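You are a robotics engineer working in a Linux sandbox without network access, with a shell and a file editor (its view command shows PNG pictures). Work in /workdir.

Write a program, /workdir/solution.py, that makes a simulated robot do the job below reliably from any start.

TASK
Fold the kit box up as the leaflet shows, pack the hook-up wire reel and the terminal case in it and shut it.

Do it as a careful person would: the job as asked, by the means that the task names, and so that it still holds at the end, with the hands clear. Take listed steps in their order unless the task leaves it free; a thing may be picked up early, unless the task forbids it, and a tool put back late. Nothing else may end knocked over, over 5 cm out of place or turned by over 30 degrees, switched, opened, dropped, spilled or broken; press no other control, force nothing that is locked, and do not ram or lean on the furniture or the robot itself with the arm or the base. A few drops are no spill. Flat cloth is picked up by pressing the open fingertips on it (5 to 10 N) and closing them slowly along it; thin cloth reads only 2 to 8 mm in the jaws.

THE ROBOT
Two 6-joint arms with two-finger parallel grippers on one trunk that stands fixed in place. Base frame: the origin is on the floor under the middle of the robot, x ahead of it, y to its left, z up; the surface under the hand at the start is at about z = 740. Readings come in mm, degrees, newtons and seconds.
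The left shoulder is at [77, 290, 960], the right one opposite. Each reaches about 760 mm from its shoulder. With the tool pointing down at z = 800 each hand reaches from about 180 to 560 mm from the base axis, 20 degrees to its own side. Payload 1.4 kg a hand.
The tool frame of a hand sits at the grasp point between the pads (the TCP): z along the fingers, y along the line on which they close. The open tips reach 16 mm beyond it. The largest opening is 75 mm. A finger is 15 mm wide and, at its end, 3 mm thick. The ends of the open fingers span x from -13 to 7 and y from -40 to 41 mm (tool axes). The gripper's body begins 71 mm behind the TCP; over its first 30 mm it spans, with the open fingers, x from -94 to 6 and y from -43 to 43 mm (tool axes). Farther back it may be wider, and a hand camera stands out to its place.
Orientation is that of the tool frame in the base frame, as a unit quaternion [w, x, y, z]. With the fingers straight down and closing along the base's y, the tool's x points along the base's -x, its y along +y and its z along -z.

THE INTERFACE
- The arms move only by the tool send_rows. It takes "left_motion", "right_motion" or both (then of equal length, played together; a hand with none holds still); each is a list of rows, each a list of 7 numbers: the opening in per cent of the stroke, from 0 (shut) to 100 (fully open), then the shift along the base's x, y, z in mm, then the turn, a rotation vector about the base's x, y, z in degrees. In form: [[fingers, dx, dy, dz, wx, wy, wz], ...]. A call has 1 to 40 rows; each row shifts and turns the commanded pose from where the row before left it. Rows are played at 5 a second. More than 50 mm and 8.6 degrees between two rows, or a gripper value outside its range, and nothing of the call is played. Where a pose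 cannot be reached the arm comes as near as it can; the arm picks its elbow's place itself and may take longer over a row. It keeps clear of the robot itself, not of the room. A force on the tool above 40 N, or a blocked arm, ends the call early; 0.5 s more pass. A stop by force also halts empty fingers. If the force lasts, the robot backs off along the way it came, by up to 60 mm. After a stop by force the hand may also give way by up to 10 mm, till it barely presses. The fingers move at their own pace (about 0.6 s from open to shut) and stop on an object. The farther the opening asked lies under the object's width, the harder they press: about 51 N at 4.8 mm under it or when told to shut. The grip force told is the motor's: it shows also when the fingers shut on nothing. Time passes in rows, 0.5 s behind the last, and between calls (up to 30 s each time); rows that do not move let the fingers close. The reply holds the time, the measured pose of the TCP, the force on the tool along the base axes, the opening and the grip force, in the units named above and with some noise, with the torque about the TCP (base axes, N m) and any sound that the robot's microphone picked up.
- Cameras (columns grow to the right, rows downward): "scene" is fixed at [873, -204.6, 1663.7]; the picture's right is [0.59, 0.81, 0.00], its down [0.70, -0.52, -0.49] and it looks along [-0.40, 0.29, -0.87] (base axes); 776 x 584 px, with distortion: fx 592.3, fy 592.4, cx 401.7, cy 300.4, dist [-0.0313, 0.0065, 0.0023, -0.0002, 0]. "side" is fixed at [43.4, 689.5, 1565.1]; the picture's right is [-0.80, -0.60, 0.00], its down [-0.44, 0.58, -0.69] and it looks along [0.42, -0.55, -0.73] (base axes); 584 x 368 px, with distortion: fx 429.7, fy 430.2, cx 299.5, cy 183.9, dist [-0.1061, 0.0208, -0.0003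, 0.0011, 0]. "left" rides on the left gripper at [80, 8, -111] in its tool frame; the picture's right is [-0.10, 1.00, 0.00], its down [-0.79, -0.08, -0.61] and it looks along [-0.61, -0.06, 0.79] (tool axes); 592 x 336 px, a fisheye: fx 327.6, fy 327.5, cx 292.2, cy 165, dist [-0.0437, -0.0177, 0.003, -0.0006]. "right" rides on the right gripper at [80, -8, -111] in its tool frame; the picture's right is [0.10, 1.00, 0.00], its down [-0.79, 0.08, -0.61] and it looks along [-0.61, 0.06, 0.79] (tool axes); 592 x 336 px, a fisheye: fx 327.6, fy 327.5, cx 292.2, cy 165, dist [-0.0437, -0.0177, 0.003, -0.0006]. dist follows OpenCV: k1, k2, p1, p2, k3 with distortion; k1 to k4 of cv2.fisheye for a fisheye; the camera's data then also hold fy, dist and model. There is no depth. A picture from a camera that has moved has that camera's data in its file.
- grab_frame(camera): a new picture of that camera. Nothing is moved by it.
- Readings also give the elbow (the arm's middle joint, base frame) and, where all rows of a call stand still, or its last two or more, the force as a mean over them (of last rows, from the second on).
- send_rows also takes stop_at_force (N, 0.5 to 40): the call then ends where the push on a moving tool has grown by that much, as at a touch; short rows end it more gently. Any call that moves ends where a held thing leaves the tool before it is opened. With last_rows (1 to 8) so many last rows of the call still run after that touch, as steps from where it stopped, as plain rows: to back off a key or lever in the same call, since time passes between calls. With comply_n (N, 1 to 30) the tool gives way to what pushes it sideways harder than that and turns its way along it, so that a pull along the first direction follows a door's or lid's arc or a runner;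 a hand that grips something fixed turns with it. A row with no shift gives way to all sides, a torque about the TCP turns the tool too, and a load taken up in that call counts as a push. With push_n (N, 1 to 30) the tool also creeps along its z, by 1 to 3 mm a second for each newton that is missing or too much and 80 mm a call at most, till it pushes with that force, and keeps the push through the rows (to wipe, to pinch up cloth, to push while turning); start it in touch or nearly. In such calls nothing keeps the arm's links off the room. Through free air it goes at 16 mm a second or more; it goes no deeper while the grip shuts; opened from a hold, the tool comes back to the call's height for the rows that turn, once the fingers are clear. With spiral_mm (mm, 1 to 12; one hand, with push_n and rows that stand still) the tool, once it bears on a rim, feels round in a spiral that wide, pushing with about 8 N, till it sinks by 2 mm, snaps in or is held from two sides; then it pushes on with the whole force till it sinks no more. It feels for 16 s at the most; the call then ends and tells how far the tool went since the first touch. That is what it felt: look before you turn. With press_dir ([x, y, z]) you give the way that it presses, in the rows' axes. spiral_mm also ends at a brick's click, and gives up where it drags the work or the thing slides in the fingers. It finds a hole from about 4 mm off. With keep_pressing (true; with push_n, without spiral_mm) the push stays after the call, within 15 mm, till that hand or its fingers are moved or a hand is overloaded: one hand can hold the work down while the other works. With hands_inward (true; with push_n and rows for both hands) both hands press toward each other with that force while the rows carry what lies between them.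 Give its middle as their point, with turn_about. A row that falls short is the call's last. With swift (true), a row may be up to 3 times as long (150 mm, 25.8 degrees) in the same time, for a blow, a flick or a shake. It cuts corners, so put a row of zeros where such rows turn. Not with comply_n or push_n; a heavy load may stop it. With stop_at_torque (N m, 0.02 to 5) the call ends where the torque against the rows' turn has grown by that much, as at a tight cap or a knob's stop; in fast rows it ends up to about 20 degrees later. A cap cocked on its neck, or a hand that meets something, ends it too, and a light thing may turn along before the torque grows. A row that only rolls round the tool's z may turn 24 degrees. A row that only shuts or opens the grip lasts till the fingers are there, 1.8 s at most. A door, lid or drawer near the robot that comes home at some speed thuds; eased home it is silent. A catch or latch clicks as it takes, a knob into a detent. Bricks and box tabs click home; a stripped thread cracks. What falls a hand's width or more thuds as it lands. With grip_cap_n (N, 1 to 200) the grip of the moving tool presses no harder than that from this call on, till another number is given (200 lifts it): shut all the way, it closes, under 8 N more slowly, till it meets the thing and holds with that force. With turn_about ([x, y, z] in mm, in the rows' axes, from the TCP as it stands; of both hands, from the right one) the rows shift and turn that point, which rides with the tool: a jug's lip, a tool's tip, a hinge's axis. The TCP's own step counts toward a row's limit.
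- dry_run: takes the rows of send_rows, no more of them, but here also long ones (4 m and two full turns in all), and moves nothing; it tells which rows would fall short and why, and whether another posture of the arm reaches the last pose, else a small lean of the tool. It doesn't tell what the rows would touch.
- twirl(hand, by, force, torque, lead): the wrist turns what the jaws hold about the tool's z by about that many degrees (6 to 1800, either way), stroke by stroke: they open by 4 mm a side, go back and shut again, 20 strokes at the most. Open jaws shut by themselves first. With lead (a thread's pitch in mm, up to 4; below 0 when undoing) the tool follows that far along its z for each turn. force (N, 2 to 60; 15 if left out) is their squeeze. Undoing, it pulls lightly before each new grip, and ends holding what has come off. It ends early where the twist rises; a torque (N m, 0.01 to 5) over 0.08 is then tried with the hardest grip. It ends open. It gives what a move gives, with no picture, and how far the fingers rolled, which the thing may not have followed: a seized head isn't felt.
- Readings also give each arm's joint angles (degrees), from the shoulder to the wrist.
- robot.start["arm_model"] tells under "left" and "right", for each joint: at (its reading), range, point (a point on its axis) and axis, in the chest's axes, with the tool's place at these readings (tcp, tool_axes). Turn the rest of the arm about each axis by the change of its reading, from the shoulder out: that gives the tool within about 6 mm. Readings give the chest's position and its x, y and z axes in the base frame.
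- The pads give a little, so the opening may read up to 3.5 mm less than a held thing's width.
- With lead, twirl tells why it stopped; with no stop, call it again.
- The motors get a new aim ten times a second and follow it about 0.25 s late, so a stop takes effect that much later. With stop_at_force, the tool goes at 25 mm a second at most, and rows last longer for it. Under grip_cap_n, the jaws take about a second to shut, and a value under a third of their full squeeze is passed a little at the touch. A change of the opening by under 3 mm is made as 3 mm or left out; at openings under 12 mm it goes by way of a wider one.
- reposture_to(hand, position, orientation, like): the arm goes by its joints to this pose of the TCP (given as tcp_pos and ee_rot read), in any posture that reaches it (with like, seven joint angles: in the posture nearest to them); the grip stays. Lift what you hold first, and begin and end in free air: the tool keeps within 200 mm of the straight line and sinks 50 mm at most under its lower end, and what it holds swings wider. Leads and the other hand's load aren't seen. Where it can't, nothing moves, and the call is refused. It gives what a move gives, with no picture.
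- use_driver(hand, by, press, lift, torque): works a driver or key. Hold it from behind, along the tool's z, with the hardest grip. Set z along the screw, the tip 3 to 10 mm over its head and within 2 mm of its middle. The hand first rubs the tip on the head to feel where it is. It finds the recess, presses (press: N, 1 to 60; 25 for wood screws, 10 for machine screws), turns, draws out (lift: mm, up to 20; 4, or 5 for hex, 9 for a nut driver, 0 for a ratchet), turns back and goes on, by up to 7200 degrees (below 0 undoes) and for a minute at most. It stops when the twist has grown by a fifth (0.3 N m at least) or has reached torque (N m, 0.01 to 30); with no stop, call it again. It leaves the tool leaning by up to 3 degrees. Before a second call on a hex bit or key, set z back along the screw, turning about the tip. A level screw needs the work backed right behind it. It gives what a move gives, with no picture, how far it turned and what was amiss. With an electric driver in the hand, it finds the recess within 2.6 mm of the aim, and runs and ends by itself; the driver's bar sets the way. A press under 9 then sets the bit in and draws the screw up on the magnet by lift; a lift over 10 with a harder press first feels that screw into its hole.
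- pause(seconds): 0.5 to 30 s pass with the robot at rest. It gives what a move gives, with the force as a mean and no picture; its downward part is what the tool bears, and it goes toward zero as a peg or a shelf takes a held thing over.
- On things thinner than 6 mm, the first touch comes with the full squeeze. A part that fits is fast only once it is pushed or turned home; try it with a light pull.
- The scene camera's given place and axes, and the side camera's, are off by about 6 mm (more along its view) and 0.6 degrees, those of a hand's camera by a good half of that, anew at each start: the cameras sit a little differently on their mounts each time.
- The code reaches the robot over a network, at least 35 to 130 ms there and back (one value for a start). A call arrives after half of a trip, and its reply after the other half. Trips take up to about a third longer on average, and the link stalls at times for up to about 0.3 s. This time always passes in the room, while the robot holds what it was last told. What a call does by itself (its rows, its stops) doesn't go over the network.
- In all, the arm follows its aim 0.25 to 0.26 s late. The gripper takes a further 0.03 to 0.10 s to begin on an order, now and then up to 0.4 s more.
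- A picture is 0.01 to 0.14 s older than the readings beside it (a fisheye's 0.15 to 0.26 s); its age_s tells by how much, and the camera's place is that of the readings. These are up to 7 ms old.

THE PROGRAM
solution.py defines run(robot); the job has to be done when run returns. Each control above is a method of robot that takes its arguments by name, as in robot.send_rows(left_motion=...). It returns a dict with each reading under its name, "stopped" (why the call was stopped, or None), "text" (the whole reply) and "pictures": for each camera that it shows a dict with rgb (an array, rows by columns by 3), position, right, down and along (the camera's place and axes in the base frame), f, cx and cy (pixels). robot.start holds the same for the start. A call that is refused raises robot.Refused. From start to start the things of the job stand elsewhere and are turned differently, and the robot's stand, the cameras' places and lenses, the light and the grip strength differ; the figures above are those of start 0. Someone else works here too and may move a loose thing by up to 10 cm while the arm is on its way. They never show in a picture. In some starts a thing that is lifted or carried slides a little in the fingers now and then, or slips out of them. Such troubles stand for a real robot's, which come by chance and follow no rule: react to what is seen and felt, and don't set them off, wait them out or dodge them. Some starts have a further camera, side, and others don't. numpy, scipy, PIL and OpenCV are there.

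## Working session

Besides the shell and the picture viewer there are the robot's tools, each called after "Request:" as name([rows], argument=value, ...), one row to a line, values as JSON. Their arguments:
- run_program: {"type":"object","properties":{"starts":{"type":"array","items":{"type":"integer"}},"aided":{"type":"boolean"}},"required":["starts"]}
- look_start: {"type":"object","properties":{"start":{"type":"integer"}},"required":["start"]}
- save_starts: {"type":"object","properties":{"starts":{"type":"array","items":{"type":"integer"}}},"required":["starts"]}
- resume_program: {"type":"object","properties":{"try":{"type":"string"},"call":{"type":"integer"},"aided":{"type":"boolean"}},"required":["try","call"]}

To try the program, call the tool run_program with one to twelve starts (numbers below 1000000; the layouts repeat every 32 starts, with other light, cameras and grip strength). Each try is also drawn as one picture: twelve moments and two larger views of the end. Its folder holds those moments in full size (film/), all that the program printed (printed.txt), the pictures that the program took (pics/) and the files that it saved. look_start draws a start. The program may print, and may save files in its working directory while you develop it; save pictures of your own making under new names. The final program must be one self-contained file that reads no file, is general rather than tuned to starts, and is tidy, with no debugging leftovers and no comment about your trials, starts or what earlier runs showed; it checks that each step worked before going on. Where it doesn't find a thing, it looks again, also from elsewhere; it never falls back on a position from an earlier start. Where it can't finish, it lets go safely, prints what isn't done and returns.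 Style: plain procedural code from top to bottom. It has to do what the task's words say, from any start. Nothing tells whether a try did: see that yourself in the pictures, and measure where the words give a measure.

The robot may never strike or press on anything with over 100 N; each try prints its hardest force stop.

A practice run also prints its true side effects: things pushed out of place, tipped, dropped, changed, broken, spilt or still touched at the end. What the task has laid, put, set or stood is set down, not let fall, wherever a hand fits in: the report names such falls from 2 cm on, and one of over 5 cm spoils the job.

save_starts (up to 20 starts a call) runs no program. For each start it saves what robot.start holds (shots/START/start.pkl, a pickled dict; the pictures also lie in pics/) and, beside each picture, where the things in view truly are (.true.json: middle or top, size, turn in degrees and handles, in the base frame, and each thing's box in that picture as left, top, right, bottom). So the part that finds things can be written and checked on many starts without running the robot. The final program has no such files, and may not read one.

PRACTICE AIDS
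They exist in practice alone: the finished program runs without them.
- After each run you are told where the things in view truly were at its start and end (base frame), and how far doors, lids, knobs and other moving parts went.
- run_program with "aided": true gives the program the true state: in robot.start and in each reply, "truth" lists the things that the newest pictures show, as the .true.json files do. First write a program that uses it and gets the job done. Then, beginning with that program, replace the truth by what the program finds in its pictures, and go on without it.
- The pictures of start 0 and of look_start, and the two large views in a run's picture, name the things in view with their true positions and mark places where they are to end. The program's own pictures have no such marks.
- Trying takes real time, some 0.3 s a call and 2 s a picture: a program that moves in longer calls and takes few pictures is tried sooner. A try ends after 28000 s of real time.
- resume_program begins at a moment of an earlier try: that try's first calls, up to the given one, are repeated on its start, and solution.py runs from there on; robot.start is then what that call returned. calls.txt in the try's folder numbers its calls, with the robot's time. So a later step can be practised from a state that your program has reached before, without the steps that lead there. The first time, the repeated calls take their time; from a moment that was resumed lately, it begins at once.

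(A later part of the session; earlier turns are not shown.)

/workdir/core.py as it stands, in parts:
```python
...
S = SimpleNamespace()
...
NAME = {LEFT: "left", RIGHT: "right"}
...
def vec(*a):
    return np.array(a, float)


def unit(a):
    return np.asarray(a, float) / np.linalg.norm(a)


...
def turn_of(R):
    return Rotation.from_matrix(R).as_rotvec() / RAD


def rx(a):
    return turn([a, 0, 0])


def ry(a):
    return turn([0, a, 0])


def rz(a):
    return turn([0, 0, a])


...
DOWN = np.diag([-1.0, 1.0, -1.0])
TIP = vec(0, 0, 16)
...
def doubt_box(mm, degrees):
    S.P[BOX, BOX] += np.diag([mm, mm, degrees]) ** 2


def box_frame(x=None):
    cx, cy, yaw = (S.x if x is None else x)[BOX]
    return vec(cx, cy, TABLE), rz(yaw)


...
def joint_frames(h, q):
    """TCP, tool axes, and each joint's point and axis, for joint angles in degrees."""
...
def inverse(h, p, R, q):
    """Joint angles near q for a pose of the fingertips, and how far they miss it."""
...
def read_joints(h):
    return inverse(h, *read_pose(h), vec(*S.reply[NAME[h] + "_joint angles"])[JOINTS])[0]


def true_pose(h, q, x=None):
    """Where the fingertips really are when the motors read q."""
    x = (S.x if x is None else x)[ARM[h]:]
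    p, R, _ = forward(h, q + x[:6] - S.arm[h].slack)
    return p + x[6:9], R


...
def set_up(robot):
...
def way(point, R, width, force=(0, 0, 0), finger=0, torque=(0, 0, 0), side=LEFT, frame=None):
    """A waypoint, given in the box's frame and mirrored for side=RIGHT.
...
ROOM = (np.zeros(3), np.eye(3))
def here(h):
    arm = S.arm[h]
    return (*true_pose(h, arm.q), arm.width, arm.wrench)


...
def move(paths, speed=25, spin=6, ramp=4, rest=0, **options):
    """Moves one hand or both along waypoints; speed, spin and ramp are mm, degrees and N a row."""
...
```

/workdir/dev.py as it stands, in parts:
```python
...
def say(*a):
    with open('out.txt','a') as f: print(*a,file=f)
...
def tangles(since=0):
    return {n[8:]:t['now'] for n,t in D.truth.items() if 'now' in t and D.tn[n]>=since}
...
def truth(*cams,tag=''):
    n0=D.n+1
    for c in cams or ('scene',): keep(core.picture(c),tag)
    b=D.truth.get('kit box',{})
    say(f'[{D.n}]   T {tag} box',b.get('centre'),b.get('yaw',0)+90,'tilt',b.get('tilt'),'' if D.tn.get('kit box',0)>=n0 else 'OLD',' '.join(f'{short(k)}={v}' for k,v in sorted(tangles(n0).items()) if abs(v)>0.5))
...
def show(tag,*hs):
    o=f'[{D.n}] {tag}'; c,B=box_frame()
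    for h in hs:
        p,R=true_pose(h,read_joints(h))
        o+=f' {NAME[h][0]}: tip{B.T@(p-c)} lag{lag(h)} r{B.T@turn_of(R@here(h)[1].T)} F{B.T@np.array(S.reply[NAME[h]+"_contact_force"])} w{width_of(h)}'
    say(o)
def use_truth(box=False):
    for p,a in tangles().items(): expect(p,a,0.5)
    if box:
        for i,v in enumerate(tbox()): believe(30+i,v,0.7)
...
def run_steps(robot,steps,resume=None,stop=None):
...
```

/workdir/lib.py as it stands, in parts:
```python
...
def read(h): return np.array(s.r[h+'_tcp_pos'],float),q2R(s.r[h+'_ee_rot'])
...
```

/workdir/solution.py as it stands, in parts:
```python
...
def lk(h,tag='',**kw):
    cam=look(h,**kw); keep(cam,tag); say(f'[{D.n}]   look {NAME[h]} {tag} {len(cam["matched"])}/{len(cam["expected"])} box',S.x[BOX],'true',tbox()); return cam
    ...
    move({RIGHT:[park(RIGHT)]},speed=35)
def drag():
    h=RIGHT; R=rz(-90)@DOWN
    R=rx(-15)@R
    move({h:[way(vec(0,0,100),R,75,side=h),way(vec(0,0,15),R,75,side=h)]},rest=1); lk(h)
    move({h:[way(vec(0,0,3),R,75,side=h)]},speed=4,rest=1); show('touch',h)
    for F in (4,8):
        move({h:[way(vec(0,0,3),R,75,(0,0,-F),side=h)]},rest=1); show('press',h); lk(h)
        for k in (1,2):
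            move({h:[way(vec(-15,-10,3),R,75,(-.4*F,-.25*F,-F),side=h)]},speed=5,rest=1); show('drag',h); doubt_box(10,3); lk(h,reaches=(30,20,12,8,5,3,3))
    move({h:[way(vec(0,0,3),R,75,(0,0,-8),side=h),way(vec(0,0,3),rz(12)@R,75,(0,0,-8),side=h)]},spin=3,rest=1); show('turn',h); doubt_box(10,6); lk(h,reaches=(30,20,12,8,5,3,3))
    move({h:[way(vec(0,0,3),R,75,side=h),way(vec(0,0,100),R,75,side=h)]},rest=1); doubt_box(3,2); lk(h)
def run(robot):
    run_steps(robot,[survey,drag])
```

Request:
run_program(starts=[0], aided=true)

```text
start 0: the program ran to its end; ended at 46 s after 36 calls; force stops 0; side effects: none; picture: runs/011_start0/film.png
truly, at the start (base frame, mm): kit box middle [400.0, -46.0, 741.0], turned -103.0 degrees; hook-up wire reel middle [387.0, -248.0, 749.0], turned -128.0 degrees; kit box inside top [401.0, -46.0, 743.0], turned -103.0 degrees; terminal case middle [378.0, 189.0, 749.0], turned -97.0 degrees; kit box right front ear middle [287.0, -129.0, 741.0], turned to -0.0 degrees (shut 90.0, open 0.0); kit box left front ear middle [333.0, 77.0, 741.0], turned to -0.0 degrees (shut 90.0, open 0.0); kit box right side middle [377.0, -149.0, 741.0], turned to -0.0 degrees (shut 90.0, open 0.0); kit box front wall middle [311.0, -26.0, 741.0], turned to -0.0 degrees (shut 90.0, open 0.0); kit box wall top middle [284.0, -20.0, 741.0], turned to -0.0 degrees (shut 90.0, open 0.0); kit box inner wall middle [258.0, -14.0, 741.0], turned to 0.0 degrees (shut 90.0, open 0.0); kit box left side middle [423.0, 57.0, 741.0], turned to -0.0 degrees (shut 90.0, open 0.0); kit box right back ear middle [465.0, -169.0, 741.0], turned to 0.0 degrees (shut 90.0, open 0.0); kit box back wall middle [488.0, -66.0, 741.0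], turned to -0.0 degrees (shut 90.0, open 0.0); kit box left back ear middle [511.0, 37.0, 741.0], turned to 0.0 degrees (shut 90.0, open 0.0); kit box right lid wing middle [554.0, -178.0, 741.0], turned to 0.0 degrees (shut 90.0, open 0.0); kit box lid middle [572.0, -84.0, 741.0], turned to -0.0 degrees (shut 90.0, open 0.0)
truly, at the end (base frame, mm): kit box middle [389.0, -35.0, 741.0], turned -103.0 degrees; hook-up wire reel middle [387.0, -248.0, 749.0], turned -128.0 degrees; kit box inside top [391.0, -35.0, 743.0], turned -103.0 degrees; terminal case middle [378.0, 189.0, 749.0], turned -97.0 degrees; kit box front wall middle [301.0, -14.0, 742.0], turned to 0.0 degrees (shut 90.0, open 0.0); kit box back wall middle [477.0, -56.0, 742.0], turned to 0.0 degrees (shut 90.0, open 0.0); kit box right side middle [365.0, -138.0, 742.0], turned to 0.0 degrees (shut 90.0, open 0.0); kit box left side middle [413.0, 68.0, 742.0], turned to 0.2 degrees (shut 90.0, open 0.0); kit box wall top middle [274.0, -8.0, 742.0], turned to -0.0 degrees (shut 90.0, open 0.0); kit box right back ear middle [453.0, -158.0, 742.0], turned to 0.0 degrees (shut 90.0, open 0.0); kit box right front ear middle [275.0, -117.0, 742.0], turned to 0.0 degrees (shut 90.0, open 0.0); kit box left back ear middle [501.0, 47.0, 742.0], turned to 0.0 degrees (shut 90.0, open 0.0); kit box left front ear middle [323.0, 89.0, 742.0], turned to 0.0 degrees (shut 90.0, open 0.0); kit box inner wall middle [248.0, -2.0, 742.0], turned to -0.0 degrees (shut 90.0, open 0.0); kit box lid middle [561.0, -75.0, 742.0], turned to -0.0 degrees (shut 90.0, open 0.0); kit box right lid wing middle [542.0, -168.0, 742.0], turned to 0.0 degrees (shut 90.0, open 0.0)
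truly, parts that move: kit box right front ear turns from 90 (shut) to 0 (open) degrees: -0 at the start, -0 to -0 on the way, 0 at the end; kit box left front ear turns from 90 (shut) to 0 (open) degrees: -0 at the start, -0 to -0 on the way, 0 at the end; kit box right side turns from 90 (shut) to 0 (open) degrees: -0 at the start, -0 to -0 on the way, 0 at the end; kit box front wall turns from 90 (shut) to 0 (open) degrees: -0 at the start, -0 to -0 on the way, 0 at the end; kit box wall top turns from 90 (shut) to 0 (open) degrees: -0 at the start, -0 to -0 on the way, -0 at the end; kit box inner wall turns from 90 (shut) to 0 (open) degrees: 0 at the start, 0 to 0 on the way, -0 at the end; kit box left side turns from 90 (shut) to 0 (open) degrees: -0 at the start, -0 to 0.2 on the way, 0.2 at the end; kit box right back ear turns from 90 (shut) to 0 (open) degrees: 0 at the start, 0 to 0 on the way, 0 at the end
```

```bash
cd /workdir; cat runs/011_start0/out.txt; tail -5 runs/011_start0/calls.txt | cut -c1-200
```

```text
[2]   look left  196/249 box [400. -46. -13.] true [400. -46. -13.]
True
[4]   look left  268/316 box [400.  -46.  -12.7] true [400. -46. -13.]
True
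[6]   look left  204/254 box [400.  -46.  -12.8] true [400. -46. -13.]
True
[8]   look left  287/330 box [400.  -46.  -12.7] true [400. -46. -13.]
True
[0.11, 0.25, 0.31, 1.46, 2.06, -0.75, 6.33, -2.55, -0.41, 1.58, -0.9, -2.62, -0.15, -0.2, 0.32] [0.46, 0.4, 0.43, 0.38, 0.14, 0.32, 3.03, 2.97, 2.32, 0.33, 0.53, 0.4, 0.14, 0.11, 0.19]
[10]   look right  229/247 box [400.  -46.  -12.8] true [400. -46. -13.]
True
[12]   look right  260/298 box [400.1 -46.  -12.6] true [400. -46. -13.]
True
[14]   look right  201/254 box [400.1 -46.  -12.4] true [400. -46. -13.]
True
[16]   look right  285/323 box [400.1 -46.  -12.4] true [400. -46. -13.]
True
[-0.31, 0.33, 0.17, -4.56, -0.96, -2.69, -17.17, -0.98, 4.72, 0.64, -0.76, -4.07, 0.08, -0.25, 0.29] [0.42, 0.4, 0.47, 0.37, 0.14, 0.32, 2.44, 2.89, 1.95, 0.34, 0.53, 0.4, 0.14, 0.11, 0.19]
== checkpoint survey call 17 t=27.0 cpu=1
[19]   look right  165/264 box [400.1 -46.  -12.3] true [400. -46. -13.]
[20] touch r: tip[-1.5 -0.9  5. ] lag[-1.5 -0.9  2. ] r[-0.4  0.2 -0.1] F[-0.8 -1.3  2.3] w75.0
[21] press r: tip[-0.3 -1.9  5. ] lag[-0.3 -1.9  2. ] r[-0.3 -0.  -0.2] F[-2.2 -1.   9.8] w75.0
[22]   look right  164/269 box [400.1 -46.  -12.3] true [400. -46. -13.]
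[23] drag r: tip[-9.9  4.7  6.5] lag[ 5.1 -5.3  3.5] r[-0.7 -1.1 -0.2] F[3.5 0.3 6. ] w74.7
[24]   look right  166/266 box [395.4 -41.5 -12.6] true [396. -42. -13.]
[25] drag r: tip[-10.6   5.1   6.4] lag[ 4.4 -4.9  3.4] r[-0.8 -1.   0.2] F[ 3.  -0.4  2.9] w74.7
[26]   look right  168/262 box [392.3 -38.4 -12.8] true [393. -39. -13.]
[27] press r: tip[-6.5  3.1  5.7] lag[-6.5  3.1  2.7] r[-0.4  0.4  0.6] F[-3.8 -0.  12.2] w74.7
[28]   look right  168/261 box [392.6 -38.3 -12.8] true [392. -38. -13.]
[29] drag r: tip[-12.9   5.5   6.2] lag[ 2.1 -4.5  3.2] r[-0.5 -0.2  0.2] F[ 5.1 -2.   9.2] w74.7
[30]   look right  171/258 box [390. -36. -13.] true [390. -36. -13.]
[31] drag r: tip[-12.2   4.9   6.4] lag[ 2.8 -5.1  3.4] r[-0.6 -0.3  0.3] F[ 4.6 -1.4  9. ] w74.7
[32]   look right  172/256 box [389.2 -35.1 -13. ] true [389. -35. -13.]
[33] turn r: tip[-6.6  9.9  6.4] lag[-6.6  9.9  3.4] r[1.3 0.1 1.6] F[-0.9  2.7  9.6] w74.7
[34]   look right  147/246 box [390.4 -36.2 -13.3] true [389. -35. -13.]
[36]   look right  231/243 box [390.2 -35.2 -12.8] true [389. -35. -13.]
== checkpoint drag call 36 t=45.8 cpu=2
32 41.7 s grab_frame
33 43.5 s send_rows
34 43.6 s grab_frame
35 45.8 s send_rows
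36 45.9 s grab_frame
```

```bash
cd /workdir; python3 - <<'E'
s=open('solution.py').read()
i=s.index('def drag')
s=s[:i]+'''def drag():
    h=RIGHT
    for name,R,d in (('vert',rz(-90)@DOWN,vec(-40,0,0)),('lean+',rx(-20)@rz(-90)@DOWN,vec(0,-40,0)),('lean-',rx(-20)@rz(-90)@DOWN,vec(0,40,0))):
        move({h:[way(vec(0,0,60),R,75,side=h),way(vec(0,0,15),R,75,side=h)]},rest=1); lk(h)
        F=5; b0=S.x[BOX].copy()
        move({h:[way(vec(0,0,3),R,75,side=h),way(vec(0,0,3),R,75,(0,0,-F),side=h)]},speed=4,rest=1); show('press '+name,h)
        path=[way(vec(0,0,3)+d*k,R,75,unit(d)*F*.5+vec(0,0,-F),side=h) for k in (.5,1,1.5)]
        fr=box_frame()
        for w in path:
            move({h:[w]},speed=5,rest=1); S.x[BOX]=b0; show('drag',h); truth(h)
        p,R1,_,_=here(h); p=true_pose(h,read_joints(h))[0]
        move({h:[(p,R1,75,np.zeros(6)),(p+[0,0,60],R1,75,np.zeros(6))]},rest=1); truth(h); use_truth(True); doubt_box(2,1); lk(h)
def run(robot):
    run_steps(robot,[survey,drag],('011_start0','survey'))
'''
open('solution.py','w').write(s)
E
```

```text
(no output)
```

Request:
resume_program(try="011_start0", call=17, aided=true)

```text
start 0: the program ran to its end; ended at 62 s after 36 calls; force stops 0; side effects: none; picture: runs/012_start0/film.png
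truly, at the start (base frame, mm): kit box middle [400.0, -46.0, 741.0], turned -103.0 degrees; hook-up wire reel middle [387.0, -248.0, 749.0], turned -128.0 degrees; kit box inside top [401.0, -46.0, 743.0], turned -103.0 degrees; terminal case middle [378.0, 189.0, 749.0], turned -97.0 degrees; kit box right front ear middle [287.0, -129.0, 741.0], turned to -0.0 degrees (shut 90.0, open 0.0); kit box left front ear middle [333.0, 77.0, 741.0], turned to -0.0 degrees (shut 90.0, open 0.0); kit box right side middle [377.0, -149.0, 741.0], turned to -0.0 degrees (shut 90.0, open 0.0); kit box front wall middle [311.0, -26.0, 741.0], turned to -0.0 degrees (shut 90.0, open 0.0); kit box wall top middle [284.0, -20.0, 741.0], turned to -0.0 degrees (shut 90.0, open 0.0); kit box inner wall middle [258.0, -14.0, 741.0], turned to 0.0 degrees (shut 90.0, open 0.0); kit box left side middle [423.0, 57.0, 741.0], turned to -0.0 degrees (shut 90.0, open 0.0); kit box right back ear middle [465.0, -169.0, 741.0], turned to 0.0 degrees (shut 90.0, open 0.0); kit box back wall middle [488.0, -66.0, 741.0], turned to -0.0 degrees (shut 90.0, open 0.0); kit box left back ear middle [511.0, 37.0, 741.0], turned to 0.0 degrees (shut 90.0, open 0.0); kit box right lid wing middle [554.0, -178.0, 741.0], turned to 0.0 degrees (shut 90.0, open 0.0); kit box lid middle [572.0, -84.0, 741.0], turned to -0.0 degrees (shut 90.0, open 0.0)
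truly, at the end (base frame, mm): kit box middle [362.0, -40.0, 741.0], turned -102.0 degrees; hook-up wire reel middle [387.0, -248.0, 749.0], turned -128.0 degrees; kit box inside top [364.0, -41.0, 743.0], turned -102.0 degrees; terminal case middle [378.0, 189.0, 749.0], turned -97.0 degrees; kit box right side middle [341.0, -144.0, 742.0], turned to 0.2 degrees (shut 90.0, open 0.0); kit box front wall middle [274.0, -22.0, 742.0], turned to 0.0 degrees (shut 90.0, open 0.0); kit box back wall middle [451.0, -59.0, 742.0], turned to 0.0 degrees (shut 90.0, open 0.0); kit box wall top middle [247.0, -17.0, 742.0], turned to -0.0 degrees (shut 90.0, open 0.0); kit box right front ear middle [251.0, -125.0, 742.0], turned to 0.2 degrees (shut 90.0, open 0.0); kit box right back ear middle [430.0, -162.0, 742.0], turned to 0.1 degrees (shut 90.0, open 0.0); kit box left side middle [384.0, 63.0, 742.0], turned to 0.2 degrees (shut 90.0, open 0.0); kit box inner wall middle [220.0, -12.0, 742.0], turned to -0.0 degrees (shut 90.0, open 0.0); kit box left front ear middle [293.0, 81.0, 742.0], turned to 0.1 degrees (shut 90.0, open 0.0); kit box left back ear middle [472.0, 45.0, 742.0], turned to 0.1 degrees (shut 90.0, open 0.0); kit box lid middle [535.0, -76.0, 742.0], turned to -0.0 degrees (shut 90.0, open 0.0); kit box right lid wing middle [519.0, -169.0, 742.0], turned to 0.0 degrees (shut 90.0, open 0.0)
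truly, parts that move: kit box right front ear turns from 90 (shut) to 0 (open) degrees: -0 at the start, -0 to 0.2 on the way, 0.2 at the end; kit box left front ear turns from 90 (shut) to 0 (open) degrees: -0 at the start, -0 to 0.1 on the way, 0.1 at the end; kit box right side turns from 90 (shut) to 0 (open) degrees: -0 at the start, -0 to 0.2 on the way, 0.2 at the end; kit box front wall turns from 90 (shut) to 0 (open) degrees: -0 at the start, -0 to 0.1 on the way, 0 at the end; kit box wall top turns from 90 (shut) to 0 (open) degrees: -0 at the start, -0 to -0 on the way, -0 at the end; kit box inner wall turns from 90 (shut) to 0 (open) degrees: 0 at the start, 0 to 0 on the way, -0 at the end; kit box left side turns from 90 (shut) to 0 (open) degrees: -0 at the start, -0 to 0.2 on the way, 0.2 at the end; kit box right back ear turns from 90 (shut) to 0 (open) degrees: 0 at the start, 0 to 0.1 on the way, 0.1 at the end
```

```bash
cd /workdir; cat runs/$(ls runs | tail -1)/out.txt
```

```text
[19]   look right  127/257 box [400.1 -46.  -12.3] true [400. -46. -13.]
[20] press vert r: tip[-0.8 -1.4  4.1] lag[-0.8 -1.4  1.1] r[-0.2 -0.1 -0. ] F[1.1 0.2 9.9] w75.0
[21] drag r: tip[-17.8  -0.8   4.9] lag[ 2.2 -0.8  1.9] r[ 0.2 -0.6  0. ] F[3.2 2.  6.5] w74.7
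[22]   T  box [389.0, -44.0, 741.0] -13.0 tilt 0  
[23] drag r: tip[-37.   -0.2   4.7] lag[ 3.  -0.2  1.7] r[ 0.2 -0.2  0. ] F[3.6 1.4 5.5] w74.7
[24]   T  box [376.0, -41.0, 741.0] -12.0 tilt 0  
[25] drag r: tip[-57.1  -0.4   4.8] lag[ 2.9 -0.4  1.8] r[ 0.2 -0.4 -0.1] F[3.5 1.5 4.9] w74.7
[26]   T  box [362.0, -38.0, 741.0] -12.0 tilt 0  
[28]   T  box [362.0, -38.0, 742.0] -12.0 tilt 0  
[29]   look right  184/249 box [362.  -38.2 -11.6] true [362. -38. -12.]
[31]   look right  176/272 box [361.7 -37.9 -11.7] true [362. -38. -12.]
[32] press lean+ r: tip[-0.3 -2.3  5.5] lag[-0.3 -2.3  2.5] r[-0.3 -0.2 -0. ] F[-0.3 -1.2  9.4] w75.0
[33] drag r: tip[-1.5  1.7  5. ] lag[ -1.5 -18.3   2. ] r[-3.8  0.5 -1.2] F[-1.7 -6.4  8.7] w75.0
[34]   T  box [363.0, -36.0, 741.0] -12.0 tilt 0  
[35] drag r: tip[-1.1 17.4  5.4] lag[ -1.1 -22.6   2.4] r[-4.5  0.3 -1.3] F[-0.  -5.8  9.6] w75.0
[36]   T  box [365.0, -24.0, 741.0] -12.0 tilt 0  
[37] drag r: tip[-1.4 36.9  5.4] lag[ -1.4 -23.1   2.4] r[-4.8  0.3 -1.1] F[-1.1 -6.1  8.9] w75.0
[38]   T  box [368.0, -10.0, 741.0] -12.0 tilt 0  
[40]   T  box [368.0, -9.0, 741.0] -12.0 tilt 0  
[41]   look right  217/240 box [369.   -8.5 -12. ] true [368.  -9. -12.]
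[43]   look right  177/272 box [368.7  -8.9 -12. ] true [368.  -9. -12.]
[44] press lean- r: tip[-0.4 -1.5  5.6] lag[-0.4 -1.5  2.6] r[-0.1 -0.1  0. ] F[-1.3  0.2 11.2] w75.0
[45] drag r: tip[  1.5 -14.1   6.4] lag[1.5 5.9 3.4] r[ 1.5 -0.6  0.5] F[0.7 3.7 4.5] w75.0
[46]   T  box [367.0, -17.0, 741.0] -12.0 tilt 0  
[47] drag r: tip[  1.5 -33.8   6.1] lag[1.5 6.2 3.1] r[ 1.7 -0.5  0.6] F[0.4 4.5 5.1] w75.0
[48]   T  box [365.0, -28.0, 741.0] -12.0 tilt 0  
[49] drag r: tip[  0.9 -53.8   5.7] lag[0.9 6.2 2.7] r[ 1.6 -0.5  0.6] F[1.1 3.5 4.8] w75.0
[50]   T  box [362.0, -40.0, 741.0] -12.0 tilt 0  
[52]   T  box [362.0, -40.0, 741.0] -12.0 tilt 0  
[53]   look right  226/265 box [363.  -40.9 -11.4] true [362. -40. -12.]
== checkpoint drag call 53 t=62.3 cpu=2
```

```bash
cd /workdir; python3 - <<'E'
s=open('solution.py').read()
i=s.index('def run')
s=s[:i]+'''def sides():
    h=LEFT; RH=rx(-25)@rz(-90)@DOWN; RW=rx(-6)@DOWN
    hold=lambda z,F=0,L=0: way(vec(0,10,z),RH,75,(0,-L,-F),side=-h)
    def edge(a,Fr,gap=0,up=0,Fz=0):
        r=vec(0,cos(a),sin(a)); t=vec(0,-sin(a),cos(a))
        return way(vec(0,81.5,1.5+up)+r*(48+gap)-1.5*t,RW,75,-Fr*r+6*min(a/20,1)*t-vec(0,0,Fz),finger=1,side=h)
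    move({-h:[hold(60),hold(12)],h:[edge(0,0,8,60),edge(0,0,8,12)]},rest=1); lk(h); lk(-h)
    move({-h:[hold(3),hold(3,18)],h:[edge(0,0,8,0),edge(0,0,8,0,1)]},speed=4,rest=1); show('down',h,-h); truth(h)
    for Fr in (10,14,18):
        move({-h:[hold(3,18),hold(3,18,Fr/2)],h:[edge(0,0,0,0,1),edge(0,Fr,0,0,1)]},speed=4,rest=1); show('push',h,-h); truth(h)
        A=np.arange(5,26,5)
        move({-h:[hold(3,18,Fr/2)]*len(A),h:[edge(a,Fr) for a in A]},speed=5,rest=1); show('lift',h,-h); truth(h,'scene')
        if tangles()['left side']>15: break
        move({-h:[hold(3,18)]*3,h:[edge(0,0,8,20),edge(0,0,8,20),edge(0,0,8,10)]},speed=10,rest=1); use_truth(); doubt_box(4,2); lk(h)
        move({-h:[hold(3,18)],h:[edge(0,0,8,0,1)]},speed=4)
def run(robot):
    run_steps(robot,[survey,drag,sides],('012_start0','drag'))
'''
open('solution.py','w').write(s)
E
cat > last.sh <<'E'
#!/bin/bash
d=/workdir/runs/$(ls /workdir/runs | tail -1); echo $d; cut -c1-${1:-330} $d/out.txt
E
chmod +x last.sh
```

```text
(no output)
```

Request:
resume_program(try="012_start0", call=53, aided=false)

```text
start 0: the program ran to its end; ended at 89 s after 29 calls; force stops 0; side effects: kb is still touched; picture: runs/013_start0/film.png
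truly, at the start (base frame, mm): kit box middle [400.0, -46.0, 741.0], turned -103.0 degrees; hook-up wire reel middle [387.0, -248.0, 749.0], turned -128.0 degrees; kit box inside top [401.0, -46.0, 743.0], turned -103.0 degrees; terminal case middle [378.0, 189.0, 749.0], turned -97.0 degrees; kit box right front ear middle [287.0, -129.0, 741.0], turned to -0.0 degrees (shut 90.0, open 0.0); kit box left front ear middle [333.0, 77.0, 741.0], turned to -0.0 degrees (shut 90.0, open 0.0); kit box right side middle [377.0, -149.0, 741.0], turned to -0.0 degrees (shut 90.0, open 0.0); kit box front wall middle [311.0, -26.0, 741.0], turned to -0.0 degrees (shut 90.0, open 0.0); kit box wall top middle [284.0, -20.0, 741.0], turned to -0.0 degrees (shut 90.0, open 0.0); kit box inner wall middle [258.0, -14.0, 741.0], turned to 0.0 degrees (shut 90.0, open 0.0); kit box left side middle [423.0, 57.0, 741.0], turned to -0.0 degrees (shut 90.0, open 0.0); kit box right back ear middle [465.0, -169.0, 741.0], turned to 0.0 degrees (shut 90.0, open 0.0); kit box back wall middle [488.0, -66.0, 741.0], turned to -0.0 degrees (shut 90.0, open 0.0); kit box left back ear middle [511.0, 37.0, 741.0], turned to 0.0 degrees (shut 90.0, open 0.0); kit box right lid wing middle [554.0, -178.0, 741.0], turned to 0.0 degrees (shut 90.0, open 0.0); kit box lid middle [572.0, -84.0, 741.0], turned to -0.0 degrees (shut 90.0, open 0.0)
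truly, at the end (base frame, mm): kit box middle [363.0, -40.0, 741.0], turned -102.0 degrees; hook-up wire reel middle [387.0, -248.0, 749.0], turned -128.0 degrees; kit box inside top [364.0, -41.0, 743.0], turned -102.0 degrees; terminal case middle [378.0, 189.0, 749.0], turned -97.0 degrees; kit box left side middle [384.0, 63.0, 742.0], turned to 0.1 degrees (shut 90.0, open 0.0); kit box right side middle [341.0, -144.0, 742.0], turned to 0.2 degrees (shut 90.0, open 0.0); kit box left back ear middle [472.0, 45.0, 742.0], turned to 0.1 degrees (shut 90.0, open 0.0); kit box front wall middle [274.0, -22.0, 741.0], turned to 0.0 degrees (shut 90.0, open 0.0); kit box back wall middle [452.0, -58.0, 741.0], turned to 0.1 degrees (shut 90.0, open 0.0); kit box left front ear middle [293.0, 82.0, 742.0], turned to 0.1 degrees (shut 90.0, open 0.0); kit box wall top middle [247.0, -17.0, 742.0], turned to -0.0 degrees (shut 90.0, open 0.0); kit box right front ear middle [251.0, -125.0, 742.0], turned to 0.2 degrees (shut 90.0, open 0.0); kit box right back ear middle [430.0, -162.0, 742.0], turned to 0.1 degrees (shut 90.0, open 0.0); kit box inner wall middle [220.0, -11.0, 742.0], turned to -0.0 degrees (shut 90.0, open 0.0); kit box left lid wing middle [557.0, 17.0, 742.0], turned to 0.2 degrees (shut 90.0, open 0.0); kit box lid middle [535.0, -76.0, 742.0], turned to -0.0 degrees (shut 90.0, open 0.0)
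truly, parts that move: kit box right front ear turns from 90 (shut) to 0 (open) degrees: -0 at the start, -0 to 0.2 on the way, 0.2 at the end; kit box left front ear turns from 90 (shut) to 0 (open) degrees: -0 at the start, -0 to 0.1 on the way, 0.1 at the end; kit box right side turns from 90 (shut) to 0 (open) degrees: -0 at the start, -0 to 0.2 on the way, 0.2 at the end; kit box front wall turns from 90 (shut) to 0 (open) degrees: -0 at the start, -0 to 0.1 on the way, 0 at the end; kit box wall top turns from 90 (shut) to 0 (open) degrees: -0 at the start, -0 to -0 on the way, -0 at the end; kit box inner wall turns from 90 (shut) to 0 (open) degrees: 0 at the start, 0 to 0 on the way, -0 at the end; kit box left side turns from 90 (shut) to 0 (open) degrees: -0 at the start, -0 to 0.2 on the way, 0.1 at the end; kit box right back ear turns from 90 (shut) to 0 (open) degrees: 0 at the start, 0 to 0.1 on the way, 0.1 at the end
```

```bash
cd /workdir; ./last.sh
```

```text
/workdir/runs/013_start0
[55]   look left  162/316 box [362.1 -40.9 -11.3] true [362. -40. -12.]
[56]   look right  199/301 box [362.  -40.7 -11.3] true [362. -40. -12.]
[57] down l: tip[ -0.9 100.3   3.1] lag[-0.9  0.1 -0.9] r[0.2 0.5 0.3] F[-0.1  0.5  4.2] w75.0 r: tip[ -0.7 -14.6   4.8] lag[-0.7 -4.6  1.8] r[-0.9 -0.4 -0. ] F[-1.3 -0.8 25.8] w75.0
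[58]   T  box [362.0, -40.0, 741.0] -12.0 tilt 0 OLD 
[59] !! ['left hand out of reach, approached as far as the arm can: row 5 (row 5: the arm would meet the other arm; short by 12.0 mm and 2.0 degrees)']
[59] push l: tip[-3.8 94.1  4. ] lag[-3.8  1.9  0.1] r[0.1 1.2 0.8] F[-1.9  5.8  1. ] w75.0 r: tip[ -0.8 -14.4   5.7] lag[-0.8 -4.4  2.7] r[-0.6  0.  -0.1] F[-1.4 -6.5 27. ] w75.0
[60]   T  box [362.0, -40.0, 741.0] -12.0 tilt 0 OLD 
[61] !! ['left hand out of reach, approached as far as the arm can: row 1 (row 1: the arm would meet the other arm; short by 19.0 mm and 2.0 degrees)']
[61] lift l: tip[-4.  94.9  3.9] lag[ -4.    6.5 -20.5] r[0.4 1.2 0.8] F[-1.5  6.4  1. ] w75.0 r: tip[ -0.8 -14.5   5.8] lag[-0.8 -4.5  2.8] r[-0.6  0.  -0.2] F[-1.  -7.4 27.6] w75.0
[63]   T  box [362.0, -40.0, 741.0] -12.0 tilt 0 OLD 
[65]   look left  66/254 box [361.6 -37.1 -11.4] true [362. -40. -12.]
[67] push l: tip[ -0.4 101.    1.4] lag[-0.4  8.8 -2.6] r[1.4 2.6 2. ] F[ 1.   8.  15.4] w75.0 r: tip[  0.  -17.8   6.3] lag[ 0.  -7.8  3.3] r[-1.5  0.1 -0.2] F[ 0.2 -9.2 27.1] w75.0
[68]   T  box [362.0, -40.0, 741.0] -12.0 tilt 0 OLD 
[69] !! ['left hand out of reach, approached as far as the arm can: row 4 (row 4: the arm would meet the other arm; short by 4.0 mm and 0.0 degrees)']
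[69] lift l: tip[-1.6 92.   4.3] lag[ -1.6   3.7 -20.1] r[0.1 1.2 0.9] F[0.4 6.  3.7] w75.0 r: tip[ -0.1 -17.8   6.2] lag[-0.1 -7.8  3.2] r[-1.6  0.2 -0.1] F[-0.9 -9.7 27.3] w75.0
[71]   T  box [362.0, -40.0, 741.0] -12.0 tilt 0 OLD 
[73]   look left  65/265 box [361.3 -36.1 -11.6] true [362. -40. -12.]
[75] push l: tip[-0.3 95.2  3. ] lag[-0.3  3.  -0.9] r[-0.7  2.3  2.1] F[-0.4 10.9 16.2] w75.0 r: tip[ -0.5 -18.7   6.2] lag[-0.5 -8.7  3.2] r[-1.9  0.5  0.1] F[ -0.2 -10.8  25.2] w75.0
[76]   T  box [362.0, -40.0, 741.0] -12.0 tilt 0 OLD 
[77] !! ['left hand out of reach, approached as far as the arm can: row 1 (row 1: the arm would meet the other arm; short by 19.0 mm and 2.0 degrees)']
[77] lift l: tip[-0.8 95.7  3.1] lag[ -0.8   7.3 -21.3] r[-0.2  2.3  1.9] F[ 0.7 10.7 15.4] w75.0 r: tip[ -0.5 -18.6   6.2] lag[-0.5 -8.6  3.2] r[-1.9  0.5  0.1] F[  1.1 -10.6  26.2] w75.0
[79]   T  box [362.0, -40.0, 741.0] -12.0 tilt 0 OLD 
[81]   look left  60/246 box [360.7 -35.5 -11.6] true [362. -40. -12.]
== checkpoint sides call 82 t=89.2 cpu=2
```

```bash
cd /workdir; cp solution.py exp1.py; cat > solution.py <<'E'
import sys; sys.path.insert(0,'/workdir')
from dev import *
def row(a,b,w): return [float(w/0.75),*(b[0]-b[1]@TIP-a[0]+a[1]@TIP).tolist(),*turn_of(b[1]@a[1].T).tolist()]
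def okq(h,p,R):
    q,m=inverse(h,p,R,S.arm[h].q); r=S.arm[h].range
    return m<0.5 and np.all(q>r[:,0]+4) and np.all(q<r[:,1]-4) and q[2]>15
def run(robot):
    set_up(robot); rng=np.random.default_rng(1); out=[]
    move({h:[way(vec(330,230,900),DOWN,75,side=h,frame=ROOM)] for h in NAME})
    while len(out)<500:
        P={};ok=True; c=vec(rng.uniform(300,400),rng.uniform(-40,40),830)
        for h in NAME:
            R=rx(rng.uniform(-45,15))@ry(rng.uniform(-40,15))@rz(rng.uniform(-130,60))@DOWN; w=rng.choice([0,30,75])
            d=vec(rng.uniform(-50,50),0,rng.uniform(-30,30)); M=np.diag([1.,h,1])
            P[h]=[(c+d+vec(0,h*y,0),M@R@M) for y in (210,150,0)],w
            ok&=all(okq(h,*a) for a in P[h][0])
        if not ok: continue
        rows={}
        for h in NAME:
            (a,b,e),w=P[h]; rows[NAME[h]+'_motion']=[row(S.arm[h].sent,a,w),row(a,b,w)]+[row(b,(b[0]+(e[0]-b[0])/37,b[1]),w)]*37
        try: t=robot.dry_run(**rows)['text']
        except robot.Refused as e: t=str(e)
        out.append((P,t))
        if len(out)<4: say(t[:1500])
    pickle.dump((out,S.arm),open('dry.pkl','wb'))
E
```

```text
(no output)
```

Request:
run_program(starts=[0])

```text
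start 0: the program ran to its end; ended at 35 s after 501 calls; force stops 0; side effects: none; picture: runs/014_start0/film.png
truly, at the start (base frame, mm): kit box middle [400.0, -46.0, 741.0], turned -103.0 degrees; hook-up wire reel middle [387.0, -248.0, 749.0], turned -128.0 degrees; kit box inside top [401.0, -46.0, 743.0], turned -103.0 degrees; terminal case middle [378.0, 189.0, 749.0], turned -97.0 degrees; kit box right front ear middle [287.0, -129.0, 741.0], turned to -0.0 degrees (shut 90.0, open 0.0); kit box left front ear middle [333.0, 77.0, 741.0], turned to -0.0 degrees (shut 90.0, open 0.0); kit box right side middle [377.0, -149.0, 741.0], turned to -0.0 degrees (shut 90.0, open 0.0); kit box front wall middle [311.0, -26.0, 741.0], turned to -0.0 degrees (shut 90.0, open 0.0); kit box wall top middle [284.0, -20.0, 741.0], turned to -0.0 degrees (shut 90.0, open 0.0); kit box inner wall middle [258.0, -14.0, 741.0], turned to 0.0 degrees (shut 90.0, open 0.0); kit box left side middle [423.0, 57.0, 741.0], turned to -0.0 degrees (shut 90.0, open 0.0); kit box right back ear middle [465.0, -169.0, 741.0], turned to 0.0 degrees (shut 90.0, open 0.0); kit box back wall middle [488.0, -66.0, 741.0], turned to -0.0 degrees (shut 90.0, open 0.0); kit box left back ear middle [511.0, 37.0, 741.0], turned to 0.0 degrees (shut 90.0, open 0.0); kit box right lid wing middle [554.0, -178.0, 741.0], turned to 0.0 degrees (shut 90.0, open 0.0); kit box lid middle [572.0, -84.0, 741.0], turned to -0.0 degrees (shut 90.0, open 0.0)
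truly, at the end (base frame, mm): kit box middle [400.0, -46.0, 741.0], turned -103.0 degrees; hook-up wire reel middle [387.0, -248.0, 749.0], turned -128.0 degrees; kit box inside top [401.0, -46.0, 743.0], turned -103.0 degrees; terminal case middle [378.0, 189.0, 749.0], turned -97.0 degrees; kit box right side middle [377.0, -149.0, 741.0], turned to -0.0 degrees (shut 90.0, open 0.0); kit box right front ear middle [287.0, -129.0, 741.0], turned to -0.0 degrees (shut 90.0, open 0.0); kit box right back ear middle [465.0, -169.0, 741.0], turned to 0.0 degrees (shut 90.0, open 0.0); kit box left front ear middle [333.0, 77.0, 741.0], turned to -0.0 degrees (shut 90.0, open 0.0); kit box left side middle [423.0, 57.0, 741.0], turned to -0.0 degrees (shut 90.0, open 0.0); kit box front wall middle [311.0, -26.0, 741.0], turned to -0.0 degrees (shut 90.0, open 0.0); kit box wall top middle [284.0, -20.0, 741.0], turned to -0.0 degrees (shut 90.0, open 0.0); kit box inner wall middle [258.0, -14.0, 741.0], turned to 0.0 degrees (shut 90.0, open 0.0); kit box back wall middle [488.0, -66.0, 741.0], turned to -0.0 degrees (shut 90.0, open 0.0); kit box right lid wing middle [554.0, -178.0, 741.0], turned to 0.0 degrees (shut 90.0, open 0.0); kit box left back ear middle [511.0, 37.0, 741.0], turned to 0.0 degrees (shut 90.0, open 0.0); kit box lid middle [572.0, -84.0, 741.0], turned to -0.0 degrees (shut 90.0, open 0.0)
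truly, parts that move: kit box right front ear turns from 90 (shut) to 0 (open) degrees: -0 at the start, -0 to -0 on the way, -0 at the end; kit box left front ear turns from 90 (shut) to 0 (open) degrees: -0 at the start, -0 to -0 on the way, -0 at the end; kit box right side turns from 90 (shut) to 0 (open) degrees: -0 at the start, -0 to -0 on the way, -0 at the end; kit box front wall turns from 90 (shut) to 0 (open) degrees: -0 at the start, -0 to -0 on the way, -0 at the end; kit box wall top turns from 90 (shut) to 0 (open) degrees: -0 at the start, -0 to -0 on the way, -0 at the end; kit box inner wall turns from 90 (shut) to 0 (open) degrees: 0 at the start, 0 to 0 on the way, 0 at the end; kit box left side turns from 90 (shut) to 0 (open) degrees: -0 at the start, -0 to -0 on the way, -0 at the end; kit box right back ear turns from 90 (shut) to 0 (open) degrees: 0 at the start, 0 to 0 on the way, 0 at the end
```

```bash
cd /workdir; ./last.sh 900
```

```text
/workdir/runs/014_start0
every row is in reach
every row is in reach
every row is in reach
```

```bash
cd /workdir; python3 - <<'E'
import pickle,collections,re
out,_=pickle.load(open('runs/014_start0/dry.pkl','rb'))
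c=collections.Counter(re.sub(r'[\d.]+','N',t)[:260] for _,t in out)
for k,v in c.most_common(8): print(v,k)
E
```

```text
399 every row is in reach
60 left hand would fall short: row N (row N: the arm would meet the other arm; short by N mm and N degrees; another posture of the arm reaches the last pose)
29 right hand would fall short: row N (row N: the arm would meet the other arm; short by N mm and N degrees; another posture of the arm reaches the last pose)
5 right hand would fall short: row N, N, N, N, N, N, N, N, N, N, N, N, N, N, N, N, N, N, N, N, N, N, N, N, N, N, N, N, N, N, N, N, N, N, N, N, N, N, N (row N: the arm would meet the robot's body; short by N mm and N degrees; no clear posture reaches the last pos
3 left hand would fall short: row N, N, N, N, N, N, N, N, N, N, N, N, N, N, N, N, N, N, N, N, N, N, N, N, N, N, N, N, N, N, N, N, N, N, N, N, N, N, N (row N: the arm would meet the robot's body; short by N mm and N degrees; no clear posture reaches the last pose
1 right hand would fall short: row N, N, N, N, N, N, N, N, N, N, N, N, N, N, N, N, N, N, N, N, N, N, N, N, N, N, N, N, N, N, N, N, N, N, N, N, N, N (row N: the arm would meet the robot's body; short by N mm and N degrees; no clear posture reaches the last pose f
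1 right hand would fall short: row N (row N: the arm would meet the other arm; short by N mm and N degrees; no clear posture reaches the last pose from here; it does with the tool turned by [N, N, -N] degrees about the base axes)
1 left hand would fall short: row N, N, N, N, N (row N: the arm would meet the robot's body; short by N mm and N degrees; another posture of the arm reaches the last pose)
```

```bash
cd /workdir; python3 - <<'E'
import pickle,collections,re
out,_=pickle.load(open('runs/014_start0/dry.pkl','rb'))
print(collections.Counter((t[:4],int(re.search(r'row (\d+)',t).group(1))) for _,t in out if 'other arm' in t))
print([t[25:110] for _,t in out if 'other arm' in t][:10])
E
```

```text
Counter({('left', 28): 8, ('left', 38): 5, ('left', 34): 5, ('left', 32): 5, ('left', 33): 4, ('left', 19): 3, ('left', 35): 3, ('left', 31): 3, ('left', 39): 3, ('righ', 35): 3, ('left', 29): 3, ('left', 27): 3, ('righ', 34): 3, ('righ', 31): 3, ('left', 26): 2, ('righ', 37): 2, ('righ', 23): 2, ('left', 20): 2, ('righ', 24): 2, ('righ', 33): 2, ('left', 22): 2, ('righ', 15): 2, ('righ', 10): 1, ('left', 30): 1, ('righ', 36): 1, ('left', 23): 1, ('left', 16): 1, ('left', 7): 1, ('righ', 39): 1, ('left', 37): 1, ('righ', 8): 1, ('righ', 21): 1, ('righ', 38): 1, ('righ', 30): 1, ('righ', 28): 1, ('left', 12): 1, ('righ', 32): 1, ('righ', 22): 1, ('left', 36): 1, ('left', 18): 1, ('righ', 26): 1, ('left', 17): 1, ('left', 14): 1})
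['t: row 19 (row 19: the arm would meet the other arm; short by 3.0 mm and 0.0 degrees;', 't: row 26 (row 26: the arm would meet the other arm; short by 3.0 mm and 0.0 degrees;', 't: row 28 (row 28: the arm would meet the other arm; short by 4.0 mm and 0.0 degrees;', 't: row 28 (row 28: the arm would meet the other arm; short by 4.0 mm and 0.0 degrees;', 't: row 19 (row 19: the arm would meet the other arm; short by 3.0 mm and 0.0 degrees;', 't: row 38 (row 38: the arm would meet the other arm; short by 4.0 mm and 0.0 degrees;', 'rt: row 37 (row 37: the arm would meet the other arm; short by 4.0 mm and 0.0 degrees', 't: row 35 (row 35: the arm would meet the other arm; short by 4.0 mm and 0.0 degrees;', 'rt: row 10 (row 10: the arm would meet the other arm; short by 4.0 mm and 0.0 degrees', 't: row 30 (row 30: the arm would meet the other arm; short by 4.0 mm and 0.0 degrees;']
```

```bash
cd /workdir; cat > c1.py <<'E'
import pickle,re
from dev import *
out,S.arm=pickle.load(open('runs/014_start0/dry.pkl','rb'))
def chain(h,p,R):
    q,_=inverse(h,p,R,S.arm[h].q); t,R,P,A=joint_frames(h,q)
    return np.array([P[2],(P[2]+P[3])/2,P[3],P[4],P[5],t+R@[-44,0,-90],t+R@[-44,0,-50],t+R@TIP,t+R@[80,0,-111]])
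rows=[]
for P,t in out:
    if 'body' in t: continue
    k=int(re.search(r'row (\d+)',t).group(1)) if 'other arm' in t else 39
    C={}
    for h in NAME:
        (a,b,e),w=P[h]; C[h]=chain(h,b[0]+(e[0]-b[0])*(k-2)/37,b[1])
    d=np.linalg.norm(C[1][:,None]-C[-1][None],axis=2); i=np.unravel_index(d.argmin(),d.shape)
    rows.append(('other' in t,k,d.min(),*i,np.linalg.norm(C[1][5]-C[-1][5]),np.linalg.norm(C[1][4]-C[-1][4])))
R=np.array(rows,float); print(R[R[:,0]==1][:30]); N=R[R[:,0]==0]; print(np.percentile(N[:,[2,5,6]],[0,5,25,50],axis=0))
print(chain(1,vec(300,200,800),DOWN))
E
python3 c1.py
```

```text
[[  1.   19.   57.2   8.    3.  161.3 163.2]
 [  1.   26.   94.8   3.    3.  112.6 127.9]
 [  1.   28.   66.4   6.    6.   85.5 109.5]
 [  1.   28.   72.6   8.    8.  124.1 126.7]
 [  1.   19.   95.2   3.    3.  127.8 130.8]
 [  1.   38.   64.3   7.    7.  105.6 130.8]
 [  1.   37.   40.6   8.    4.  106.8 130.4]
 [  1.   35.   67.1   7.    7.   96.6 111. ]
 [  1.   10.  111.1   3.    3.  168.4 168.1]
 [  1.   30.   43.6   5.    8.   88.8  99. ]
 [  1.   38.   34.7   7.    7.   97.6 116.3]
 [  1.   19.   82.7   3.    3.  125.9 126.8]
 [  1.   23.   95.1   4.    3.  118.5 128.4]
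 [  1.   31.   68.4   6.    6.   90.8 114.2]
 [  1.   28.   86.9   6.    7.  137.2 164.4]
 [  1.   36.   42.2   7.    7.   94.6 101.5]
 [  1.   35.   32.9   7.    7.   77.7 109.9]
 [  1.   39.   29.1   7.    7.   87.  115.7]
 [  1.   28.   58.9   6.    6.   81.  109.4]
 [  1.   20.  104.7   3.    5.  126.8 146.2]
 [  1.   24.   82.3   7.    6.  144.7 153.6]
 [  1.   23.   76.7   8.    8.  135.9 131.5]
 [  1.   34.   41.    7.    7.   96.7 125. ]
 [  1.   35.   40.4   7.    7.   99.7 129.8]
 [  1.   33.   71.6   7.    7.  109.3 128. ]
 [  1.   35.   22.8   8.    5.  130.  135.3]
 [  1.   29.   77.4   6.    8.  128.2 142.1]
 [  1.   34.   46.5   7.    7.   86.1 106.5]
 [  1.   27.   70.1   6.    6.   98.8 128.9]
 [  1.   34.   55.7   7.    6.  111.4 126.2]]
[[  2.8  13.2  19.9]
 [  9.3  30.1  36.5]
 [ 20.7  59.4  74. ]
 [ 31.2  84.2 104. ]]
[[ 156.1  266.3 1211. ]
 [ 250.   233.2 1133.6]
 [ 343.9  200.1 1056.3]
 [ 381.2  186.9  982.3]
 [ 344.   200.1  947. ]
 [ 344.   200.   906. ]
 [ 344.   200.   866. ]
 [ 300.   200.   800. ]
 [ 220.   200.   927. ]]
```

```bash
cd /workdir; cat >> c1.py <<'E'
print(''.join('X' if 'other' in t else 'b' if 'body' in t else '.' for _,t in out))
F=np.array([[*(P[1][0][2][0]-P[-1][0][2][0]),P[1][1],P[-1][1],*turn_of(P[1][0][0][1]@DOWN.T),*turn_of(P[-1][0][0][1]@DOWN.T),'other' in t] for P,t in out])
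print(F[F[:,-1]==1].mean(0),F[F[:,-1]==0].mean(0),F[F[:,-1]==1].std(0),F[F[:,-1]==0].std(0),sep='\n')
E
python3 c1.py | tail -5
```

```text
..........X.........X.......bX.......XbXXXXX....X...X...X.............b...XX...Xb...X......X.XX.X......b.....X.X.XX......XX..............X.X.X..bX.X.............X....XX.X...................b.X......XXXX..X.........X...X.....X.............X.....X.....................X...X.X.X.....X..........X.X...X..............X.....b......X......X........X.X.X...X.X.............X.....X........XX..X....X.......XX....X.....X.XXb..X..XX...X........X........X.X.XX.....XX...X..X..X.......X......X.....XX.............
[ -0.9   0.   -0.5  35.2  33.8  -8.6 -15.3 -32.5   4.7 -15.3  36.5   1. ]
[  1.7   0.    0.5  35.8  35.2 -13.1 -15.7 -24.6  10.9 -17.1  30.5   0. ]
[36.6  0.  22.7 30.3 30.6 15.9 17.4 50.6 17.3 15.1 52.4  0. ]
[40.   0.  25.5 30.3 30.3 19.8 17.7 53.1 19.  18.  51.9  0. ]
```

```bash
cd /workdir; sed -i 's|+\[row(b,(b\[0\]+(e\[0\]-b\[0\])/37,b\[1\]),w)\]\*37|+[row(b,(b[0]+(e[0]-b[0])/15,b[1]),w)]*17|; s/len(out)<500/len(out)<700/' solution.py; grep -n "row(a,b,w)" solution.py | cut -c1-220
```

```text
3:def row(a,b,w): return [float(w/0.75),*(b[0]-b[1]@TIP-a[0]+a[1]@TIP).tolist(),*turn_of(b[1]@a[1].T).tolist()]
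20:            (a,b,e),w=P[h]; rows[NAME[h]+'_motion']=[row(S.arm[h].sent,a,w),row(a,b,w)]+[row(b,(b[0]+(e[0]-b[0])/15,b[1]),w)]*17
```

Request:
resume_program(try="014_start0", call=1, aided=true)

```text
start 0: the program ran to its end; ended at 48 s after 701 calls; force stops 0; side effects: none; picture: runs/015_start0/film.png
truly, at the start (base frame, mm): kit box middle [400.0, -46.0, 741.0], turned -103.0 degrees; hook-up wire reel middle [387.0, -248.0, 749.0], turned -128.0 degrees; kit box inside top [401.0, -46.0, 743.0], turned -103.0 degrees; terminal case middle [378.0, 189.0, 749.0], turned -97.0 degrees; kit box right front ear middle [287.0, -129.0, 741.0], turned to -0.0 degrees (shut 90.0, open 0.0); kit box left front ear middle [333.0, 77.0, 741.0], turned to -0.0 degrees (shut 90.0, open 0.0); kit box right side middle [377.0, -149.0, 741.0], turned to -0.0 degrees (shut 90.0, open 0.0); kit box front wall middle [311.0, -26.0, 741.0], turned to -0.0 degrees (shut 90.0, open 0.0); kit box wall top middle [284.0, -20.0, 741.0], turned to -0.0 degrees (shut 90.0, open 0.0); kit box inner wall middle [258.0, -14.0, 741.0], turned to 0.0 degrees (shut 90.0, open 0.0); kit box left side middle [423.0, 57.0, 741.0], turned to -0.0 degrees (shut 90.0, open 0.0); kit box right back ear middle [465.0, -169.0, 741.0], turned to 0.0 degrees (shut 90.0, open 0.0); kit box back wall middle [488.0, -66.0, 741.0], turned to -0.0 degrees (shut 90.0, open 0.0); kit box left back ear middle [511.0, 37.0, 741.0], turned to 0.0 degrees (shut 90.0, open 0.0); kit box right lid wing middle [554.0, -178.0, 741.0], turned to 0.0 degrees (shut 90.0, open 0.0); kit box lid middle [572.0, -84.0, 741.0], turned to -0.0 degrees (shut 90.0, open 0.0)
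truly, at the end (base frame, mm): kit box middle [400.0, -46.0, 741.0], turned -103.0 degrees; hook-up wire reel middle [387.0, -248.0, 749.0], turned -128.0 degrees; kit box inside top [401.0, -46.0, 743.0], turned -103.0 degrees; terminal case middle [378.0, 189.0, 749.0], turned -97.0 degrees; kit box right side middle [377.0, -149.0, 741.0], turned to -0.0 degrees (shut 90.0, open 0.0); kit box right front ear middle [287.0, -129.0, 741.0], turned to -0.0 degrees (shut 90.0, open 0.0); kit box right back ear middle [465.0, -169.0, 741.0], turned to 0.0 degrees (shut 90.0, open 0.0); kit box left front ear middle [333.0, 77.0, 741.0], turned to -0.0 degrees (shut 90.0, open 0.0); kit box left side middle [423.0, 57.0, 741.0], turned to -0.0 degrees (shut 90.0, open 0.0); kit box front wall middle [311.0, -26.0, 741.0], turned to -0.0 degrees (shut 90.0, open 0.0); kit box wall top middle [284.0, -20.0, 741.0], turned to -0.0 degrees (shut 90.0, open 0.0); kit box inner wall middle [258.0, -14.0, 741.0], turned to 0.0 degrees (shut 90.0, open 0.0); kit box back wall middle [488.0, -66.0, 741.0], turned to -0.0 degrees (shut 90.0, open 0.0); kit box right lid wing middle [554.0, -178.0, 741.0], turned to 0.0 degrees (shut 90.0, open 0.0); kit box left back ear middle [511.0, 37.0, 741.0], turned to 0.0 degrees (shut 90.0, open 0.0); kit box lid middle [572.0, -84.0, 741.0], turned to -0.0 degrees (shut 90.0, open 0.0)
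truly, parts that move: kit box right front ear turns from 90 (shut) to 0 (open) degrees: -0 at the start, -0 to -0 on the way, -0 at the end; kit box left front ear turns from 90 (shut) to 0 (open) degrees: -0 at the start, -0 to -0 on the way, -0 at the end; kit box right side turns from 90 (shut) to 0 (open) degrees: -0 at the start, -0 to -0 on the way, -0 at the end; kit box front wall turns from 90 (shut) to 0 (open) degrees: -0 at the start, -0 to -0 on the way, -0 at the end; kit box wall top turns from 90 (shut) to 0 (open) degrees: -0 at the start, -0 to -0 on the way, -0 at the end; kit box inner wall turns from 90 (shut) to 0 (open) degrees: 0 at the start, 0 to 0 on the way, 0 at the end; kit box left side turns from 90 (shut) to 0 (open) degrees: -0 at the start, -0 to -0 on the way, -0 at the end; kit box right back ear turns from 90 (shut) to 0 (open) degrees: 0 at the start, 0 to 0 on the way, 0 at the end
```

```bash
cd /workdir; ./last.sh 200; ls runs/015_start0; cat runs/015_start0/printed.txt | tail -3
```

```text
/workdir/runs/015_start0
every row is in reach
every row is in reach
left hand would fall short: row 15, 16, 17 (row 15: the arm would meet the other arm; short by 5.0 mm and 0.0 degrees; another posture of the arm reaches the last pose)
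right hand would fall short: row 16, 17 (row 16: the arm would meet the other arm; short by 10.0 mm and 0.0 degrees; another posture of the arm reaches the last pose)
calls.txt
dry.pkl
film
film.png
out.txt
printed.txt
solution.py
```

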